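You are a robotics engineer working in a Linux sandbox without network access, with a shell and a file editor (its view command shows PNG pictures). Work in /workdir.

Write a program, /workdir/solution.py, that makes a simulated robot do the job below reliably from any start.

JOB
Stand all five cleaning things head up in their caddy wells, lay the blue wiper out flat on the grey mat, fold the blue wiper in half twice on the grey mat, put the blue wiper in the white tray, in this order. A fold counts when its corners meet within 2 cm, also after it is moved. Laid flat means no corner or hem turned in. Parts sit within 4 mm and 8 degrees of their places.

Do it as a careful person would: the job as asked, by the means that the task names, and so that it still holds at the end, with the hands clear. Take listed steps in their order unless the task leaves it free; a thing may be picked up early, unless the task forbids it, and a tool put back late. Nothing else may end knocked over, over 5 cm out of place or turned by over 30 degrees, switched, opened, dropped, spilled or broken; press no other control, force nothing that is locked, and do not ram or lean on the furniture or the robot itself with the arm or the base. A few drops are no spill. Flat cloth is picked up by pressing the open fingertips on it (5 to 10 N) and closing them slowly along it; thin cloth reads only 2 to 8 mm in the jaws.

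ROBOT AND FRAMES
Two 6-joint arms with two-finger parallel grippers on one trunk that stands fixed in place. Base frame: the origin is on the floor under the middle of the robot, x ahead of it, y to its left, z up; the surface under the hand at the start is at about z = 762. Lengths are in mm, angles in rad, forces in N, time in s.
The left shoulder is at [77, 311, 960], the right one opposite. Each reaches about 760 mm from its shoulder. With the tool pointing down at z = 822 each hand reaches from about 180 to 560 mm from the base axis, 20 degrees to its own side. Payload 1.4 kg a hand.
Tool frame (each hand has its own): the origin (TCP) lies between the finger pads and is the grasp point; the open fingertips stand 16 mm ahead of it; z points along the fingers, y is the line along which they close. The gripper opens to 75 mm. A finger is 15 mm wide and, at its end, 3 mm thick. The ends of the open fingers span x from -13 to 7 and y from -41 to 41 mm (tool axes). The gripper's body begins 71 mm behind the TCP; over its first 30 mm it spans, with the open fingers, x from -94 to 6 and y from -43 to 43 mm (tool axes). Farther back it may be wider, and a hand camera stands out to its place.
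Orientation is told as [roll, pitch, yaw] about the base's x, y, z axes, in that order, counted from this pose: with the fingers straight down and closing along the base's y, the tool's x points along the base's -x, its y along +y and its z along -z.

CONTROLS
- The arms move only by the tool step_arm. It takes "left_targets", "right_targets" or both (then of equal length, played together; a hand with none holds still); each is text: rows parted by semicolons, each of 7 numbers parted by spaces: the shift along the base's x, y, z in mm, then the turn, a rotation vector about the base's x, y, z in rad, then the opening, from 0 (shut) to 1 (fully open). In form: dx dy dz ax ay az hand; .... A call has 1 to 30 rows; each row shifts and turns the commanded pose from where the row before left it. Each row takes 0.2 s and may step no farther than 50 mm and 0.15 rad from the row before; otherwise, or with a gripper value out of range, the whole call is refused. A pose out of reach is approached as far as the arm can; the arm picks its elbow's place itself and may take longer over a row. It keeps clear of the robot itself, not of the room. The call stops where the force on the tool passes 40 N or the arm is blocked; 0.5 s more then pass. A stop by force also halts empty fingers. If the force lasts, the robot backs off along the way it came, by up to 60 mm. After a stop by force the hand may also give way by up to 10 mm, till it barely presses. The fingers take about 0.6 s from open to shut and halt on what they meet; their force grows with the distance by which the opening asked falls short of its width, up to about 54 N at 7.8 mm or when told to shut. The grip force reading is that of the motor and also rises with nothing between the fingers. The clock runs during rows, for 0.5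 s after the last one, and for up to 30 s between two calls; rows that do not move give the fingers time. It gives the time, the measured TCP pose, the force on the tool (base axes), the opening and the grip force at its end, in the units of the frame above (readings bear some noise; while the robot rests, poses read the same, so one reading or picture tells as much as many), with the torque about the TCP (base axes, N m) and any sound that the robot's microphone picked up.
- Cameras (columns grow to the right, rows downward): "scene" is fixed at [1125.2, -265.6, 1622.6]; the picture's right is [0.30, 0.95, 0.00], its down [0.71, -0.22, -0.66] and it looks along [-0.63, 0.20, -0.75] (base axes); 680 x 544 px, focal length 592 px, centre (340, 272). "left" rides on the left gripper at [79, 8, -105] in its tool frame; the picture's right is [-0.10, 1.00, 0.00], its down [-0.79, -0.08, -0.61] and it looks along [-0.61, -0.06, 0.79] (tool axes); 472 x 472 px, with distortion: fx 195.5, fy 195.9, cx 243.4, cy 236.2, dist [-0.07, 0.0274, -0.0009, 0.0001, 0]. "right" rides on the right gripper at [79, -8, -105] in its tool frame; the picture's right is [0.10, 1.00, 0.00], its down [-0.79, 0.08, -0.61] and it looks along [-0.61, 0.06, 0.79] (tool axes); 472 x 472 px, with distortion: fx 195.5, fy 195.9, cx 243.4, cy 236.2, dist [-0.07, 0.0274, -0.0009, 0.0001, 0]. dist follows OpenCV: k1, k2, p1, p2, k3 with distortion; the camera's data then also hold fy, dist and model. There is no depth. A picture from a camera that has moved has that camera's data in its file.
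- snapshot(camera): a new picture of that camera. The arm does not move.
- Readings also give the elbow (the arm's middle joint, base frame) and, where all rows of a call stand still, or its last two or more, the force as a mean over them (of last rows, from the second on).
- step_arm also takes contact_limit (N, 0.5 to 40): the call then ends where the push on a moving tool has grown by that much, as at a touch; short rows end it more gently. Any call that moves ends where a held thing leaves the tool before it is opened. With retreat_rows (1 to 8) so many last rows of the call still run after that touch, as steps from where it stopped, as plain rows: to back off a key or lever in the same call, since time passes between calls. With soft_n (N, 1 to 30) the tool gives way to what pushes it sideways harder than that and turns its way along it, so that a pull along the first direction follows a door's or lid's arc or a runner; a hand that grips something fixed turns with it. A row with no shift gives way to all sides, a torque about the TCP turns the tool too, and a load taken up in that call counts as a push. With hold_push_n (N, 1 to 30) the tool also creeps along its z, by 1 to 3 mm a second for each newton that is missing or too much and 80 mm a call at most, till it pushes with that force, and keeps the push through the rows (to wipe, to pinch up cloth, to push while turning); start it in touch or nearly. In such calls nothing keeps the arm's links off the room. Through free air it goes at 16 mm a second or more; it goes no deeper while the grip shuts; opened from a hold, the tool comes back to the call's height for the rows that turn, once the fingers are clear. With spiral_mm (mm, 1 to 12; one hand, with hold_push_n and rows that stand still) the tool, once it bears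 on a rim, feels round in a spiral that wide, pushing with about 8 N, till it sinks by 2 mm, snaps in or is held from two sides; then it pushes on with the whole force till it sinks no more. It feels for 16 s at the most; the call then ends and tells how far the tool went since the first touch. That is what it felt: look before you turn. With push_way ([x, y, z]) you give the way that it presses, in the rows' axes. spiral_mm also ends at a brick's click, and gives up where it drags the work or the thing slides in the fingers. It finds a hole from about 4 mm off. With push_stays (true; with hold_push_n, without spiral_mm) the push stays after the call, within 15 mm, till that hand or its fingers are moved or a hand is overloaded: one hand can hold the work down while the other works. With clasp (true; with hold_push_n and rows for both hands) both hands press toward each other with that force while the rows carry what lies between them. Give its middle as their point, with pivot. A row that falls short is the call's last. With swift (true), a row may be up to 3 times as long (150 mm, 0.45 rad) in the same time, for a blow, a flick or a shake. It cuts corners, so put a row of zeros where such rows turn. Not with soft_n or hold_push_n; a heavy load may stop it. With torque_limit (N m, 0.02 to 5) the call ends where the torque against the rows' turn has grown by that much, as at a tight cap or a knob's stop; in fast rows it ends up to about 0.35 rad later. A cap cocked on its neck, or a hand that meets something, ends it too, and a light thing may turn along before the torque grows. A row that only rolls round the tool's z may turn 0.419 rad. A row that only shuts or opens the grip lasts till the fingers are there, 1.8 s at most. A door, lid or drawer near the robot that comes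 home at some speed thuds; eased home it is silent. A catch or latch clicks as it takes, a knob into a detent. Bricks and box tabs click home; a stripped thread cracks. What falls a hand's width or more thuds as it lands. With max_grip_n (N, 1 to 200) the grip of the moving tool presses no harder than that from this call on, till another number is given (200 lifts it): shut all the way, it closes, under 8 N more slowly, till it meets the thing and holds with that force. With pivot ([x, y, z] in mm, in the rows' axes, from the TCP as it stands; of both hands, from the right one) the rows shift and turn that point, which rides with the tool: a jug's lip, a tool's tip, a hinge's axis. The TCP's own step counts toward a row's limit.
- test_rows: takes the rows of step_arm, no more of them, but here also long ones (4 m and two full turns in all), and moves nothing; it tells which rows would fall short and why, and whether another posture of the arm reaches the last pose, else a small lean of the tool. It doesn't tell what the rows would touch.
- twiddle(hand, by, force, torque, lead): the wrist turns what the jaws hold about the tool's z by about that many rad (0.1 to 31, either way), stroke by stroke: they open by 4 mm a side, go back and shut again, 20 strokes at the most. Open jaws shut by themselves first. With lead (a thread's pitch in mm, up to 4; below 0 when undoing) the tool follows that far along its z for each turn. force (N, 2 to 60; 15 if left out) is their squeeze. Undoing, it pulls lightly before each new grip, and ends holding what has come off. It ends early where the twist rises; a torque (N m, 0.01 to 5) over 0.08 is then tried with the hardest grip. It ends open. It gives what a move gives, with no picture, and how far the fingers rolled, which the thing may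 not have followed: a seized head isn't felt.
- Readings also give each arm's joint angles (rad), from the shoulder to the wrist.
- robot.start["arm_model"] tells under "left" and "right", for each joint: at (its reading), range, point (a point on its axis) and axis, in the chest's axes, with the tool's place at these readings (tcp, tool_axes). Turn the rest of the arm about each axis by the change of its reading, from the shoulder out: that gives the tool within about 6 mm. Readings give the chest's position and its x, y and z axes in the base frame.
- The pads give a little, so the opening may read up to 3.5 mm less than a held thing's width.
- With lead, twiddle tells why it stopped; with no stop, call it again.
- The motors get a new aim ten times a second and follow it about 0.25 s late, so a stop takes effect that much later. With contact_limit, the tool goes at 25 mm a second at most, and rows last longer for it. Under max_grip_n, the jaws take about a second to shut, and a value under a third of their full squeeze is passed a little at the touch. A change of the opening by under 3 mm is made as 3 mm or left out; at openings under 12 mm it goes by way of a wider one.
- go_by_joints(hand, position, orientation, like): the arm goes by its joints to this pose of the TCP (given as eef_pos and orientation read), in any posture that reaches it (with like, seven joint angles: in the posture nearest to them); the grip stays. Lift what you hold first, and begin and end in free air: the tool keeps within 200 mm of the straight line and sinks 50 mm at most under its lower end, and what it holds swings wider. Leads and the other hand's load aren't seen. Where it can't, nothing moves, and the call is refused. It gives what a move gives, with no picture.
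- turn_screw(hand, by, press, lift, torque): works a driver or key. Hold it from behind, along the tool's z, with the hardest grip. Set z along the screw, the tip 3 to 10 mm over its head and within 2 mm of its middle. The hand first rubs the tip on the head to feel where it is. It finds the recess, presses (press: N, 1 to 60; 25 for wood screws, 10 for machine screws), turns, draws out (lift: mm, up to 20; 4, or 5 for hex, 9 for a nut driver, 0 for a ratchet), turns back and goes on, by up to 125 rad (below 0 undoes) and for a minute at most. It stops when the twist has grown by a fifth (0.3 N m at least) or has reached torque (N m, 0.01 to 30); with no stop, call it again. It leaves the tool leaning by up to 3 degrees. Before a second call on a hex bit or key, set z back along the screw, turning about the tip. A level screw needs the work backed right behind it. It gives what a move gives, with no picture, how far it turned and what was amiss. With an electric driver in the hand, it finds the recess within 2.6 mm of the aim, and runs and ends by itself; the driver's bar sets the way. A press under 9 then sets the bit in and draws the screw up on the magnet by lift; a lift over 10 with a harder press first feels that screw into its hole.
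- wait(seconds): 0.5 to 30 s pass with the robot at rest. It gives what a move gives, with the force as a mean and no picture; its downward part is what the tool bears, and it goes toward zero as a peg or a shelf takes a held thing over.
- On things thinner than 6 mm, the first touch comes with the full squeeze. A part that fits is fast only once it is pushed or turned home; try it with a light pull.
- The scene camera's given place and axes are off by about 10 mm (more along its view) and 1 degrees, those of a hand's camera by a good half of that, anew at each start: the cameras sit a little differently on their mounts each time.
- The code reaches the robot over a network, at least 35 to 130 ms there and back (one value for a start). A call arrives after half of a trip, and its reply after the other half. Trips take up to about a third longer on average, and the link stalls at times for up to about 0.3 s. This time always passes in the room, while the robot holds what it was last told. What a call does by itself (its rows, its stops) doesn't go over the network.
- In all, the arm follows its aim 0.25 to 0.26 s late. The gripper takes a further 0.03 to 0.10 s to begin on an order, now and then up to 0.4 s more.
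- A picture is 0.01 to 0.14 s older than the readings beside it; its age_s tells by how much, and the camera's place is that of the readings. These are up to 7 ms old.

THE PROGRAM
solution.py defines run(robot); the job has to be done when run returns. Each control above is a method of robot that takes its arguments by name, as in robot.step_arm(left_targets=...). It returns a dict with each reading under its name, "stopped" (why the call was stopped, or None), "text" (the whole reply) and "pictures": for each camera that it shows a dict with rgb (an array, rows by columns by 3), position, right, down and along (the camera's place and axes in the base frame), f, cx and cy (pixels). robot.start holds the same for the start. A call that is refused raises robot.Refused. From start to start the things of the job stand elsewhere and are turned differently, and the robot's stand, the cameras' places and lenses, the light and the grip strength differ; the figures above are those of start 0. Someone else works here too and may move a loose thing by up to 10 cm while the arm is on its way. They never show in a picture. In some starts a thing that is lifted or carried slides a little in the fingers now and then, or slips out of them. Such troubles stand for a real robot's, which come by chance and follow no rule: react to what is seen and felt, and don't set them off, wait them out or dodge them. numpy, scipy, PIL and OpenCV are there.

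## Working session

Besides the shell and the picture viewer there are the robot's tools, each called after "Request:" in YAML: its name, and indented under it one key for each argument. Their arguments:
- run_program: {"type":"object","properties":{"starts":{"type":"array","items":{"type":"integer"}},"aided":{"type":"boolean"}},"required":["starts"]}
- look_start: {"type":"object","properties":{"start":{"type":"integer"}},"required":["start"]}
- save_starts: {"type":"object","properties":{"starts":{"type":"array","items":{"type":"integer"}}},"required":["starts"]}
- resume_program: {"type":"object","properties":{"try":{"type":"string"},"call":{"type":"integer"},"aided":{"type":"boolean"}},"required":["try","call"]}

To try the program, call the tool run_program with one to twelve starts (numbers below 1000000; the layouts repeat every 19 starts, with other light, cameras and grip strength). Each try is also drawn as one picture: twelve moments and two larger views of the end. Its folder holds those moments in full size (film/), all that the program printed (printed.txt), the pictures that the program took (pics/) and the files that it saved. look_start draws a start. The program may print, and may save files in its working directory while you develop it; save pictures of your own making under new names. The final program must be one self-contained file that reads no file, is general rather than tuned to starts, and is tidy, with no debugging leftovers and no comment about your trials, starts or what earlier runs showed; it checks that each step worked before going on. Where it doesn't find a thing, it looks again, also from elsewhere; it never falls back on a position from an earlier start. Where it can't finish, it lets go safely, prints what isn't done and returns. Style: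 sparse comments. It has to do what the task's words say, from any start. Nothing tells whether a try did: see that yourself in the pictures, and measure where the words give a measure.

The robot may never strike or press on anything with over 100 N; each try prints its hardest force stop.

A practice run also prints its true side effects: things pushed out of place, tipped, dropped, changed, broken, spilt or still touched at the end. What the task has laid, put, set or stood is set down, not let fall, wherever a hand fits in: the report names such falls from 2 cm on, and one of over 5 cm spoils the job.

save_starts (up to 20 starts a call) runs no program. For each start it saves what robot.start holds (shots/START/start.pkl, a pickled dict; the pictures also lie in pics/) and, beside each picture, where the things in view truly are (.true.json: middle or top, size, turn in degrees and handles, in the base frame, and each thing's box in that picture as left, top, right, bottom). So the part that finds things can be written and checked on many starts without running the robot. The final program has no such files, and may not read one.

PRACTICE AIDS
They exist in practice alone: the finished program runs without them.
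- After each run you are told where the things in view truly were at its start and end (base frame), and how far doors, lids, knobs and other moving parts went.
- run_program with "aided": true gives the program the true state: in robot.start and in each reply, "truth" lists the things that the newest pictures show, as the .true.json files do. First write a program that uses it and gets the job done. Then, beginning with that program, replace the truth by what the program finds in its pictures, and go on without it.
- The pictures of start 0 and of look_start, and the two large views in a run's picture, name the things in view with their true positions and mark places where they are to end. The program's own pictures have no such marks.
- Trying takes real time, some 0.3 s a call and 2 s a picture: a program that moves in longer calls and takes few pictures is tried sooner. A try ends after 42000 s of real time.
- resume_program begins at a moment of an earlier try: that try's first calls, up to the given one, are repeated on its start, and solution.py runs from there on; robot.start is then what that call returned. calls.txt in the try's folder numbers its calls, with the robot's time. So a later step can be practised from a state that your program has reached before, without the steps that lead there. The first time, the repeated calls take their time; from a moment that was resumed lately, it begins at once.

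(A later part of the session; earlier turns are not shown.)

```bash
cd /workdir && ls && wc -l src/*.py
```

```text
an1.py
an2.py
an3.py
an4.py
an5.py
b.sh
build.py
cal.pkl
close.pkl
dev.py
ed.py
exp_a.py
exp_c.py
exp_i.py
exp_k.py
exp_lib.py
exp_m.py
exp_p.py
exp_s.py
exp_t.py
exp_u.py
exp_w.py
exp_x.py
exp_y.py
fake.py
lay_all.py
lg.sh
lg2.sh
lv.sh
mont.py
oc.py
old
parts.txt
pics
runs
sa.py
sc.py
sd.py
sf.py
sh.py
shots
show.py
solution.py
sp.py
sq.py
src
st.py
start0
sv.py
sv2.py
sv3.py
t_f.py
v
v.py
  143 src/arm.py
  115 src/cam.py
  501 src/cloth.py
   83 src/debug.py
   97 src/folds.py
   78 src/geom.py
   86 src/kin.py
   32 src/lab.py
   37 src/models.py
  261 src/rig.py
  167 src/shape.py
   95 src/sheet.py
   51 src/space.py
 1746 total
```

```bash
cd /workdir && cat src/geom.py src/kin.py src/cam.py src/shape.py src/models.py
```

```text
import itertools
from collections import namedtuple

import cv2
import numpy as np
from scipy import ndimage, optimize
from scipy.spatial.transform import Rotation

X, Y, Z = np.eye(3)
TOOL_DOWN = np.diag([-1.0, 1.0, -1.0])
SIDES = ("left", "right")


def vec(*values):
    return np.array(values, float)


def norm(v):
    return float(np.linalg.norm(v))


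def unit(v):
    v = np.asarray(v, float)
    return v / np.maximum(np.linalg.norm(v, axis=-1, keepdims=True), 1e-9)


def rot(rotvec):
    return cv2.Rodrigues(np.asarray(rotvec, float))[0]


def rotvec(R):
    return Rotation.from_matrix(R[:3, :3]).as_rotvec()


def wrap(angle, period=2 * np.pi):
    return (angle + period / 2) % period - period / 2


def heading(angle):
    return vec(np.cos(angle), np.sin(angle), 0)


def bearing(v):
    return float(np.arctan2(v[1], v[0]))


def pose(p=(0, 0, 0), R=None):
    T = np.eye(4)
    T[:3, 3] = p
    if R is not None:
        T[:3, :3] = R
    return T


def inv(T):
    return pose(-T[:3, :3].T @ T[:3, 3], T[:3, :3].T)


def apply(T, points):
    return np.asarray(points, float) @ T[:3, :3].T + T[:3, 3]


def shifted(T, shift):
    return pose(T[:3, 3] + shift, T[:3, :3])


def nudged(T, twist):
    """T shifted by twist[:3] and turned about its own origin by twist[3:]."""
    return pose(T[:3, 3] + twist[:3], rot(twist[3:]) @ T[:3, :3])


def twist_between(A, B):
    return np.r_[B[:3, 3] - A[:3, 3], rotvec(B[:3, :3] @ A[:3, :3].T)]


def tool_pose(p, yaw=0.0, lean=0.0, way=0.0):
    """Fingers down, turned by yaw, then leaned so that they point toward the heading `way`."""
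    return pose(p, rot(lean * np.cross(heading(way), Z)) @ rot(yaw * Z) @ TOOL_DOWN)
def turns(axis, angles):
    """Rotation matrices about one axis for an array of angles."""
    K = np.cross(np.eye(3), axis)
    angles = np.asarray(angles, float)[..., None, None]
    return np.eye(3) + np.sin(angles) * K + (1 - np.cos(angles)) * (K @ K)


class Chain:
    """Kinematics of an arm with a base turn, three parallel joints and two crossing wrist joints."""

    JOINTS = [0, 1, 3, 4, 5, 6]

    def __init__(self, start, side):
        model = start["arm_model"][side]
        chest = pose(start["chest position"])
        pick = lambda key: np.array(model[key], float)[self.JOINTS]
        self.at, self.range = pick("at"), pick("range")
        self.point, self.axis = apply(chest, pick("point")), unit(pick("axis"))
        R = Rotation.from_matrix(np.array(model["tool_axes"], float).T).as_matrix()
        self.tool = chest @ pose(model["tcp"], R)
        self.base = self.point[0]
        self.outward = np.cross(self.axis[1], Z)
        wrist = self.point[4] + self.axis[4] * ((self.point[5] - self.point[4]) @ self.axis[4])
        self.wrist = apply(inv(self.tool), wrist)
        self.links = self.in_plane(np.array([*self.point[1:4], wrist]))

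    def in_plane(self, points):
        """Height plus i times reach: a turn of the parallel joints is then a complex factor."""
        return points[..., 2] + 1j * ((points - self.base) @ self.outward)

    def frames(self, q):
        """Tool pose, joint points and joint axes for joint angles (..., 6)."""
        q = np.asarray(q, float)
        R, t = np.broadcast_to(np.eye(3), q.shape[:-1] + (3, 3)), np.zeros(3)
        points, axes = [], []
        for j in range(6):
            points.append(R @ self.point[j] + t)
            axes.append(R @ self.axis[j])
            R = R @ turns(self.axis[j], q[..., j] - self.at[j])
            t = points[j] - R @ self.point[j]
        T = np.zeros(q.shape[:-1] + (4, 4))
        T[..., :3, :3], T[..., :3, 3], T[..., 3, 3] = R, t, 1
        return T @ self.tool, np.stack(points, -2), np.stack(axes, -2)

    def forward(self, q):
        return self.frames(q)[0]

    def inverse(self, T):
        """Joint angles (elbow up) for tool poses (..., 4, 4); beyond its reach the elbow's is far out of range."""
        R = T[..., :3, :3]
        wrist = R @ self.wrist + T[..., :3, 3] - self.base
        swing = wrap(np.arctan2(wrist[..., 1], wrist[..., 0]) - bearing(self.outward))
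        M = turns(Z, -swing) @ R @ self.tool[:3, :3].T
        across, fifth, sixth = self.axis[1], self.axis[4], self.axis[5]
        aim = M @ sixth
        slope, level = across @ np.cross(fifth, sixth), across @ sixth
        sway = np.arcsin(np.clip(aim @ across * np.sign(slope), -1, 1)) - np.arctan(level / slope)
        flat = lambda v: v[..., 2] + 1j * (v @ self.outward)
        pitch = np.angle(flat(aim) / flat(turns(fifth, sway) @ sixth))
        spun = np.swapaxes(turns(across, pitch) @ turns(fifth, sway), -1, -2) @ M @ fifth
        roll = np.arctan2(spun @ np.cross(sixth, fifth), spun @ fifth)
        upper, fore, last = np.diff(self.links)
        span = (wrist[..., 2] + self.base[2] + 1j * np.hypot(wrist[..., 0], wrist[..., 1])
                - last * np.exp(1j * pitch) - self.links[0])
        cosine = (np.abs(span) ** 2 - abs(upper) ** 2 - abs(fore) ** 2) / (2 * abs(upper) * abs(fore))
        elbow = np.arccos(np.clip(cosine, -1, 1)) - np.angle(fore / upper)
        shoulder = np.angle(span / (upper + fore * np.exp(1j * elbow)))
        q = self.at + np.stack([swing * self.axis[0, 2], shoulder, elbow - np.clip(cosine - 1, 0, 0.2) * 5,
                                pitch - shoulder - elbow, sway, roll], -1)
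        middle = self.range.mean(1)
        return middle + wrap(q - middle)

    def margin(self, q):
        """How far the joints are from their ends; a nearly straight elbow counts as one."""
        low = self.range[:, 0] + vec(0, 0, 0.25, 0, 0.1, 0)
        high = self.range[:, 1] - vec(0, 0, 0, 0, 0.1, 0)
        return np.minimum(q - low, high - q).min(-1)

    def loads(self, q):
        """Rough gravity torques on the joints, N m."""
        T, points, axes = self.frames(q)
        hand = T[..., :3, :3] @ vec(-45, 0, -90) + T[..., :3, 3]
        centres = np.concatenate([(points[..., 1:5, :] + points[..., 2:6, :]) / 2, hand[..., None, :]], -2)
        weights = vec(11.8, 8.8, 4.4, 3.9, 6.9) * (np.arange(1, 6) >= np.arange(6)[:, None])
        moments = weights @ centres - weights.sum(1)[:, None] * points
        return (np.cross(moments, -Z) * axes).sum(-1) / 1000
# Ranges of log(red / green), log(blue / green) and brightness, where the mat reads (140, 140, 140).
COLOURS = {
    "mat": ((-0.08, 0.10), (-0.07, 0.07), (80, 215)),
    "table": ((-1.6, -0.13), (-0.25, 0.03), (12, 170)),
    "wiper": ((-0.85, -0.15), (0.14, 0.50), (28, 255)),
    "slate": ((-0.22, 0.00), (0.10, 0.32), (50, 215)),
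    "white": ((-0.13, 0.12), (-0.10, 0.08), (70, 260)),
    "tray": ((-0.06, 0.12), (-0.09, 0.06), (95, 260)),
    "frosted": ((-0.15, 0.15), (-0.10, 0.08), (45, 220)),
    "black": ((-0.10, 0.25), (-0.08, 0.22), (5, 95)),
    "green": ((-1.8, -0.35), (-0.9, -0.33), (25, 170)),
    "orange": ((0.25, 1.3), (-1.9, -0.35), (55, 260)),
    "yellow": ((-0.03, 0.20), (-2.2, -0.50), (70, 260)),
    "blue": ((-2.6, -0.45), (0.28, 1.0), (35, 260)),
    "bristle": ((0.08, 0.28), (-0.50, -0.16), (50, 235)),
}


def likeness(rgb, colour):
    red, green, blue = (rgb[..., k] + 6.0 for k in range(3))
    value = np.maximum(np.maximum(red, green), blue) - 6.0
    soft = 0.035 + 1.2 / green
    (r0, r1), (b0, b1), (v0, v1) = COLOURS[colour]
    r, b = np.log(red / green), np.log(blue / green)
    out = (np.maximum(np.maximum(r0 - r, r - r1), 0) ** 2 + np.maximum(np.maximum(b0 - b, b - b1), 0) ** 2) / soft ** 2
    out += (np.maximum(v0 - value, 0) / (0.15 * v0)) ** 2 + (np.maximum(value - v1, 0) / (0.1 * v1)) ** 2
    return np.exp(-0.5 * out)


class View:
    """A colour-balanced picture with its lens and the camera's pose."""

    def __init__(self, picture, gain=(1.06, 1.0, 1.0)):
        self.raw = np.asarray(picture["rgb"])
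        self.height, self.width = self.raw.shape[:2]
        axes = np.array([picture[k] for k in ("right", "down", "along")], float).T
        self.told = pose(picture["position"], Rotation.from_matrix(axes).as_matrix())
        self.pose, self.spread = self.told, None
        self.focal = vec(picture["f"], picture.get("fy", picture["f"]))
        self.centre = vec(picture["cx"], picture["cy"]) - 0.5
        self.dist = np.array(picture.get("dist", [0] * 5), float)
        self.image = cv2.GaussianBlur(self.raw.astype(np.float32), (0, 0), 0.6) * np.float32(gain)
        self.covered = np.zeros((self.height, self.width), np.float32)
        self.maps = {}

    @property
    def eye(self):
        return self.pose[:3, 3]

    def distort(self, x, y):
        k1, k2, p1, p2, k3 = self.dist
        r2 = np.minimum(x * x + y * y, 5.0)
        gain = 1 + r2 * (k1 + r2 * (k2 + r2 * k3))
        return (x * gain + 2 * p1 * x * y + p2 * (r2 + 2 * x * x),
                y * gain + p1 * (r2 + 2 * y * y) + 2 * p2 * x * y)

    def pixels(self, local):
        depth = np.maximum(local[..., 2], 0.01)
        bent = self.distort(local[..., 0] / depth, local[..., 1] / depth)
        return np.stack(bent, -1) * self.focal + self.centre

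    def project(self, points):
        return self.pixels(apply(inv(self.pose), points))

    def rays(self, pixels):
        seen = (np.asarray(pixels, float) - self.centre) / self.focal
        flat = seen.copy()
        for _ in range(12):
            flat += 0.8 * (seen - np.stack(self.distort(flat[..., 0], flat[..., 1]), -1))
        return unit(np.concatenate([flat, np.ones_like(flat[..., :1])], -1)) @ self.pose[:3, :3].T

    def on_level(self, pixels, z):
        rays = self.rays(pixels)
        return self.eye + rays * (z - self.eye[2]) / np.minimum(rays[..., 2:], -1e-3)

    def sample(self, pixels, image=None):
        image = self.image if image is None else image
        shape = np.shape(pixels)[:-1]
        flat = np.clip(np.reshape(pixels, (-1, 2)), -10, 2000)
        padded = np.zeros(((len(flat) // 512 + 1) * 512, 2), np.float32)
        padded[:len(flat)] = flat
        got = cv2.remap(image, padded.reshape(-1, 512, 2), None, cv2.INTER_LINEAR, borderMode=cv2.BORDER_REPLICATE)
        return got.reshape(len(padded), -1)[:len(flat)].reshape(shape + image.shape[2:])

    def shows(self, pixels, border=3):
        inside = ((pixels[..., 0] > border) & (pixels[..., 0] < self.width - 1 - border)
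                  & (pixels[..., 1] > border) & (pixels[..., 1] < self.height - 1 - border))
        return inside & (self.sample(pixels, self.covered) < 0.5)

    def map(self, colour):
        if colour not in self.maps:
            self.maps[colour] = likeness(self.image, colour).astype(np.float32)
        return self.maps[colour]

    def evidence(self, points, colour):
        """How much the picture shows this colour at these places, and which of them it shows at all."""
        pixels = self.project(points)
        shown = self.shows(pixels)
        return self.sample(pixels, self.map(colour)) * shown, shown

    def cover(self, corners):
        """Marks what a convex solid with these corners hides."""
        local = apply(inv(self.pose), corners)
        pairs = np.triu_indices(len(local), 1)
        local = np.concatenate([local[pairs[0]] * f + local[pairs[1]] * (1 - f) for f in np.linspace(0, 1, 5)])
        local = local[local[:, 2] > 0.3 * np.linalg.norm(local, axis=1)]
        if len(local) > 2:
            hull = cv2.convexHull(np.round(self.pixels(local)).astype(np.int32))
            cv2.fillConvexPoly(self.covered, hull, 1.0)

    def cover_balls(self, centres, radii):
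        for local, radius in zip(apply(inv(self.pose), centres), radii):
            if local[2] > 0.3 * norm(local):
                size = self.focal[0] * (radius + 6) * norm(local) / local[2] ** 2
                cv2.circle(self.covered, tuple(int(round(v)) for v in self.pixels(local)), int(size) + 1, 1.0, -1)
class Shape:
    """A stack of round or oblong sections along z: (foot, top, half size at foot, at top, colour)."""

    def __init__(self, sections, step=3.0, beside=None, hollow=None):
        self.sections, self.step, self.beside, self.hollow = sections, step, beside, hollow
        self.round = np.isscalar(sections[0][2])
        self.length = max(section[1] for section in sections)
        self.radius = max(norm(np.atleast_1d(half)) for section in sections for half in section[2:4])
        self.edges = []
        for foot, top, low, high, colour in sections:
            if colour:
                self.add_solid(self.ring(low, foot), self.ring(high, top), colour)

    def ring(self, half, z):
        if self.round:
            angles = np.arange(40) * np.pi / 20
            return np.c_[half * np.cos(angles), half * np.sin(angles), np.full(40, z)]
        return np.c_[np.array([[1, -1], [1, 1], [-1, 1], [-1, -1]]) * half, np.full(4, z)]

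    def add_edge(self, a, b, faces, colour):
        count = max(1, round(norm(b - a) / self.step))
        for f in (np.arange(count) + 0.5) / count:
            self.edges.append((a + f * (b - a), unit(b - a), *faces, min(1.0, norm(b - a) / self.step), colour))
        self.table = None

    def add_solid(self, low, high, colour):
        sides = unit(np.cross(np.roll(low, -1, 0) - low, high - low))
        for k, side in enumerate(sides):
            after = (k + 1) % len(low)
            self.add_edge(low[k], low[after], (side, -Z, side - Z), colour)
            self.add_edge(high[k], high[after], (side, Z, side + Z), colour)
            self.add_edge(low[k], high[k], (side, sides[k - 1], side + sides[k - 1]), colour)

    def add_rim(self, ring, colour, hole=False):
        """The border of a level face: an edge from whichever side above it is seen."""
        for a, b in zip(ring, np.roll(ring, -1, 0)):
            self.add_edge(a, b, (Z, -Z, np.cross(b - a, -Z if hole else Z)), colour)

    def gap(self, local):
        """Distance of points from the surface, below zero inside."""
        gaps = []
        for foot, top, low, high, _ in self.sections:
            f = np.clip((local[..., 2] - foot) / (top - foot), 0, 1)
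            if self.round:
                across = [np.hypot(local[..., 0], local[..., 1]) - (low + f * (high - low))]
            else:
                across = [np.abs(local[..., k]) - (low[k] + f * (high[k] - low[k])) for k in (0, 1)]
            parts = np.array(across + [np.maximum(foot - local[..., 2], local[..., 2] - top)])
            gaps.append(np.sqrt((np.maximum(parts, 0) ** 2).sum(0)) + np.minimum(parts.max(0), 0))
        return np.maximum(np.min(gaps, 0), -self.hollow.gap(local) if self.hollow else -np.inf)

    def outline(self, eye):
        """Points of the outline seen from eye, with tangent, outward direction, weight and colour."""
        if self.table is None:
            self.table = [np.array(column) for column in zip(*self.edges)]
        point, tangent, first, second, out, weight, colour = self.table
        toward = unit(eye - point)
        keep = ((first * toward).sum(1) > 0) != ((second * toward).sum(1) > 0)
        return point[keep], tangent[keep], unit(out[keep]), weight[keep], colour[keep]


class Body:
    """A shape at a pose, with the covariance of that pose (None where it is taken as known)."""

    def __init__(self, shape, T=None, spread=None):
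        self.shape, self.pose, self.spread = shape, T, spread
        self.found = self.share = 0.0

    def gap(self, points):
        return self.shape.gap(apply(inv(self.pose), points))


def spread_of(shift, turn):
    return np.diag(np.r_[np.broadcast_to(shift, 3), np.radians(np.broadcast_to(turn, 3))] ** 2)


def hidden(points, eye, solids):
    out = np.zeros(len(points), bool)
    if len(points) and solids:
        runs = np.r_[np.arange(2, 30, 3.0), np.arange(30, 220, 6.0)]
        along = points[:, None] + unit(eye - points)[:, None] * runs[:, None]
        for solid in solids:
            out |= solid.gap(along).min(1) < -0.3
    return out


def find_edges(view, pixels, normals, colours, reach, beside):
    """Searches along each normal for the place where its colour ends."""
    offsets = np.arange(-reach - 3, reach + 3.01, 0.5)
    profile = view.sample(pixels[:, None] + normals[:, None] * offsets[:, None])
    width = len(offsets) - 12
    part = lambda shift: profile[:, 6 + shift:6 + shift + width]
    inner, outer = (part(-3) + part(-4)) / 2, (part(3) + part(4)) / 2
    slope = np.linalg.norm(part(1) - part(-1), axis=2)
    score = np.zeros(slope.shape)
    for colour in set(colours):
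        rows = colours == colour
        other = likeness(outer[rows], beside) if beside else 1 - likeness(outer[rows], colour)
        if colour == "slate":
            other = np.maximum(other, np.clip((inner[rows].sum(2) / (outer[rows].sum(2) + 1) - 1.1) * 4, 0, 1))
        score[rows] = likeness(inner[rows], colour) * other
    score *= slope / (slope + 0.06 * inner.max(2) + 3) * np.exp(-0.4 * (offsets[6:-6] / reach) ** 2)
    score[:, 1:-1] *= (slope[:, 1:-1] >= slope[:, :-2]) & (slope[:, 1:-1] >= slope[:, 2:])
    best = score[:, 1:-1].argmax(1) + 1
    rows = np.arange(len(pixels))
    before, peak, after = (slope[rows, best + k] for k in (-1, 0, 1))
    found = offsets[6:-6][best] + 0.25 * (before - after) / np.minimum(before - 2 * peak + after, -1e-3)
    found = pixels + normals * found[:, None]
    return found, (score[rows, best] > 0.15) & view.shows(found)


def match_outline(view, body, reach, solids):
    point, tangent, out, weight, colour = body.shape.outline(apply(inv(body.pose), view.eye))
    world = apply(body.pose, point)
    pixels = view.project(world)
    keep = view.shows(pixels)
    keep[keep] = ~hidden(world[keep], view.eye, solids)
    if not keep.any():
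        return None
    point, world, pixels, weight = point[keep], world[keep], pixels[keep], weight[keep]
    tangent = view.project(world + 0.1 * tangent[keep] @ body.pose[:3, :3].T) - pixels
    normal = unit(np.c_[tangent[:, 1], -tangent[:, 0]])
    outward = view.project(world + 0.1 * out[keep] @ body.pose[:3, :3].T) - pixels
    normal *= np.where((outward * normal).sum(1) < 0, -1, 1)[:, None]
    weight = weight * np.minimum(np.linalg.norm(tangent, axis=1) * 10 * body.shape.step / 3, 1.5)
    found, good = find_edges(view, pixels, normal, colour[keep], reach, body.shape.beside)
    return point[good], found[good], normal[good], weight[good], weight.sum()


def align(views, bodies, reaches=(8, 4, 2, 2), others=()):
    """Moves the uncertain cameras and bodies until the outlines lie on the pictures' edges."""
    free = [item for item in (*views, *bodies) if item.spread is not None]
    slot = {id(item): slice(6 * k, 6 * k + 6) for k, item in enumerate(free)}
    start = [item.pose for item in free]
    prior = np.zeros((6 * len(free),) * 2)
    for item in free:
        prior[slot[id(item)], slot[id(item)]] = np.linalg.inv(item.spread)
    x = np.zeros(len(prior))
    solids = [body for body in (*bodies, *others) if body.shape.length > 3]
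    for reach in reaches:
        matches = [(view, body, match_outline(view, body, reach, solids)) for view in views for body in bodies]
        matches = [match for match in matches if match[2] is not None]
        for scale in (reach / 2, reach / 4, reach / 5):
            info, pull = np.zeros_like(prior), np.zeros_like(x)
            tally = {id(body): [0.0, 1e-6] for body in bodies}
            for view, body, (point, found, normal, weight, total) in matches:
                world = apply(body.pose, point)
                pixels = view.project(world)
                miss = ((pixels - found) * normal).sum(1)
                slope = np.stack([((view.project(world + 0.1 * a) - pixels) * normal).sum(1) * 10 for a in (X, Y, Z)], 1)
                J = np.zeros((len(point), len(x)))
                for item, sign in ((view, -1), (body, 1)):
                    if id(item) in slot:
                        J[:, slot[id(item)]] = sign * np.c_[slope, np.cross(world - item.pose[:3, 3], slope)]
                w = weight / (1 + (miss / max(scale, 0.5)) ** 2) ** 2 / (0.7 + 0.3 * reach) ** 2 * 2
                info += J.T @ (J * w[:, None])
                pull += J.T @ (w * miss)
                tally[id(body)][0] += weight[np.abs(miss) < 1.2].sum()
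                tally[id(body)][1] += total
            if free:
                x -= np.linalg.solve(info + prior, pull + prior @ x)
            for item, first in zip(free, start):
                item.pose = nudged(first, x[slot[id(item)]])
    for body in bodies:
        body.found, body.share = tally[id(body)][0], tally[id(body)][0] / tally[id(body)][1]
    for item in free:
        item.info = info[slot[id(item)], slot[id(item)]]
TABLE, MAT_TOP = 760.0, 761.2
MAT_HALF = vec(195.3, 200.3)
CADDY_HALF, CADDY_TOP = (106.0, 29.0), 34.2
# Each well's place along the caddy and its half size.
WELLS = {"alcohol dispenser": (-76.0, 22.5), "swab tube": (-24.0, 15.5), "flux pen": (14.0, 7.9),
         "board brush": (48.0, (10.7, 6.7)), "gel bottle": (86.0, 11.7)}
SHAPES = {
    "alcohol dispenser": Shape([(0, 34.7, 22.2, 22.2, "white"), (34.7, 60.3, 22, 22, "green"),
                                (60.3, 64, 22.2, 22.2, "white"), (64, 72, 22.2, 15, "white"),
                                (72, 86, 14, 14, None), (86, 92, 15, 18, None)]),
    "swab tube": Shape([(0, 35, 15, 15, "frosted"), (35, 67.8, 15.2, 15.2, "orange"), (67.8, 71, 15, 15, None),
                        (71, 85, 15.5, 15.5, "orange")]),
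    "flux pen": Shape([(0.5, 88.3, 7.5, 7.5, "yellow"), (88.3, 119, 7.5, 6.7, "black")]),
    "board brush": Shape([(0, 98, (10, 5), (10, 5), "black"), (98, 109.5, (10, 5), (10, 5), None),
                          (109.5, 128, (9.3, 5), (9.3, 5), "bristle")]),
    "gel bottle": Shape([(0, 32.7, 11, 11, "blue"), (32.7, 54.9, 11.3, 11.3, "white"), (54.9, 62.7, 11, 8.3, "blue"),
                         (62.7, 73.2, 6.7, 6.7, "white"), (73.2, 88, 3, 2, None)]),
}


def mat_shape():
    shape = Shape([(-2, 0, MAT_HALF, MAT_HALF, None)], step=9, beside="table")
    shape.add_rim(shape.ring(MAT_HALF, 0), "mat")
    return shape


def caddy_shape():
    shape = Shape([(0, CADDY_TOP, CADDY_HALF, CADDY_HALF, None)], step=4)
    shape.add_rim(shape.ring(CADDY_HALF, CADDY_TOP), "slate")
    for place, half in WELLS.values():
        shape.add_rim(Shape([(0, 1, half, half, None)]).ring(half, CADDY_TOP) + place * X, "slate", hole=True)
    return shape


MAT, CADDY = mat_shape(), caddy_shape()
TRAY = Shape([(0, 25, (109, 109), (110, 110), "tray")], step=8, hollow=Shape([(-50, 80, (102, 102), (102, 102), None)]))
BEAM = Body(Shape([(0, 62, (160, 434), (160, 434), None)]), pose((0, 0, 794)))
```

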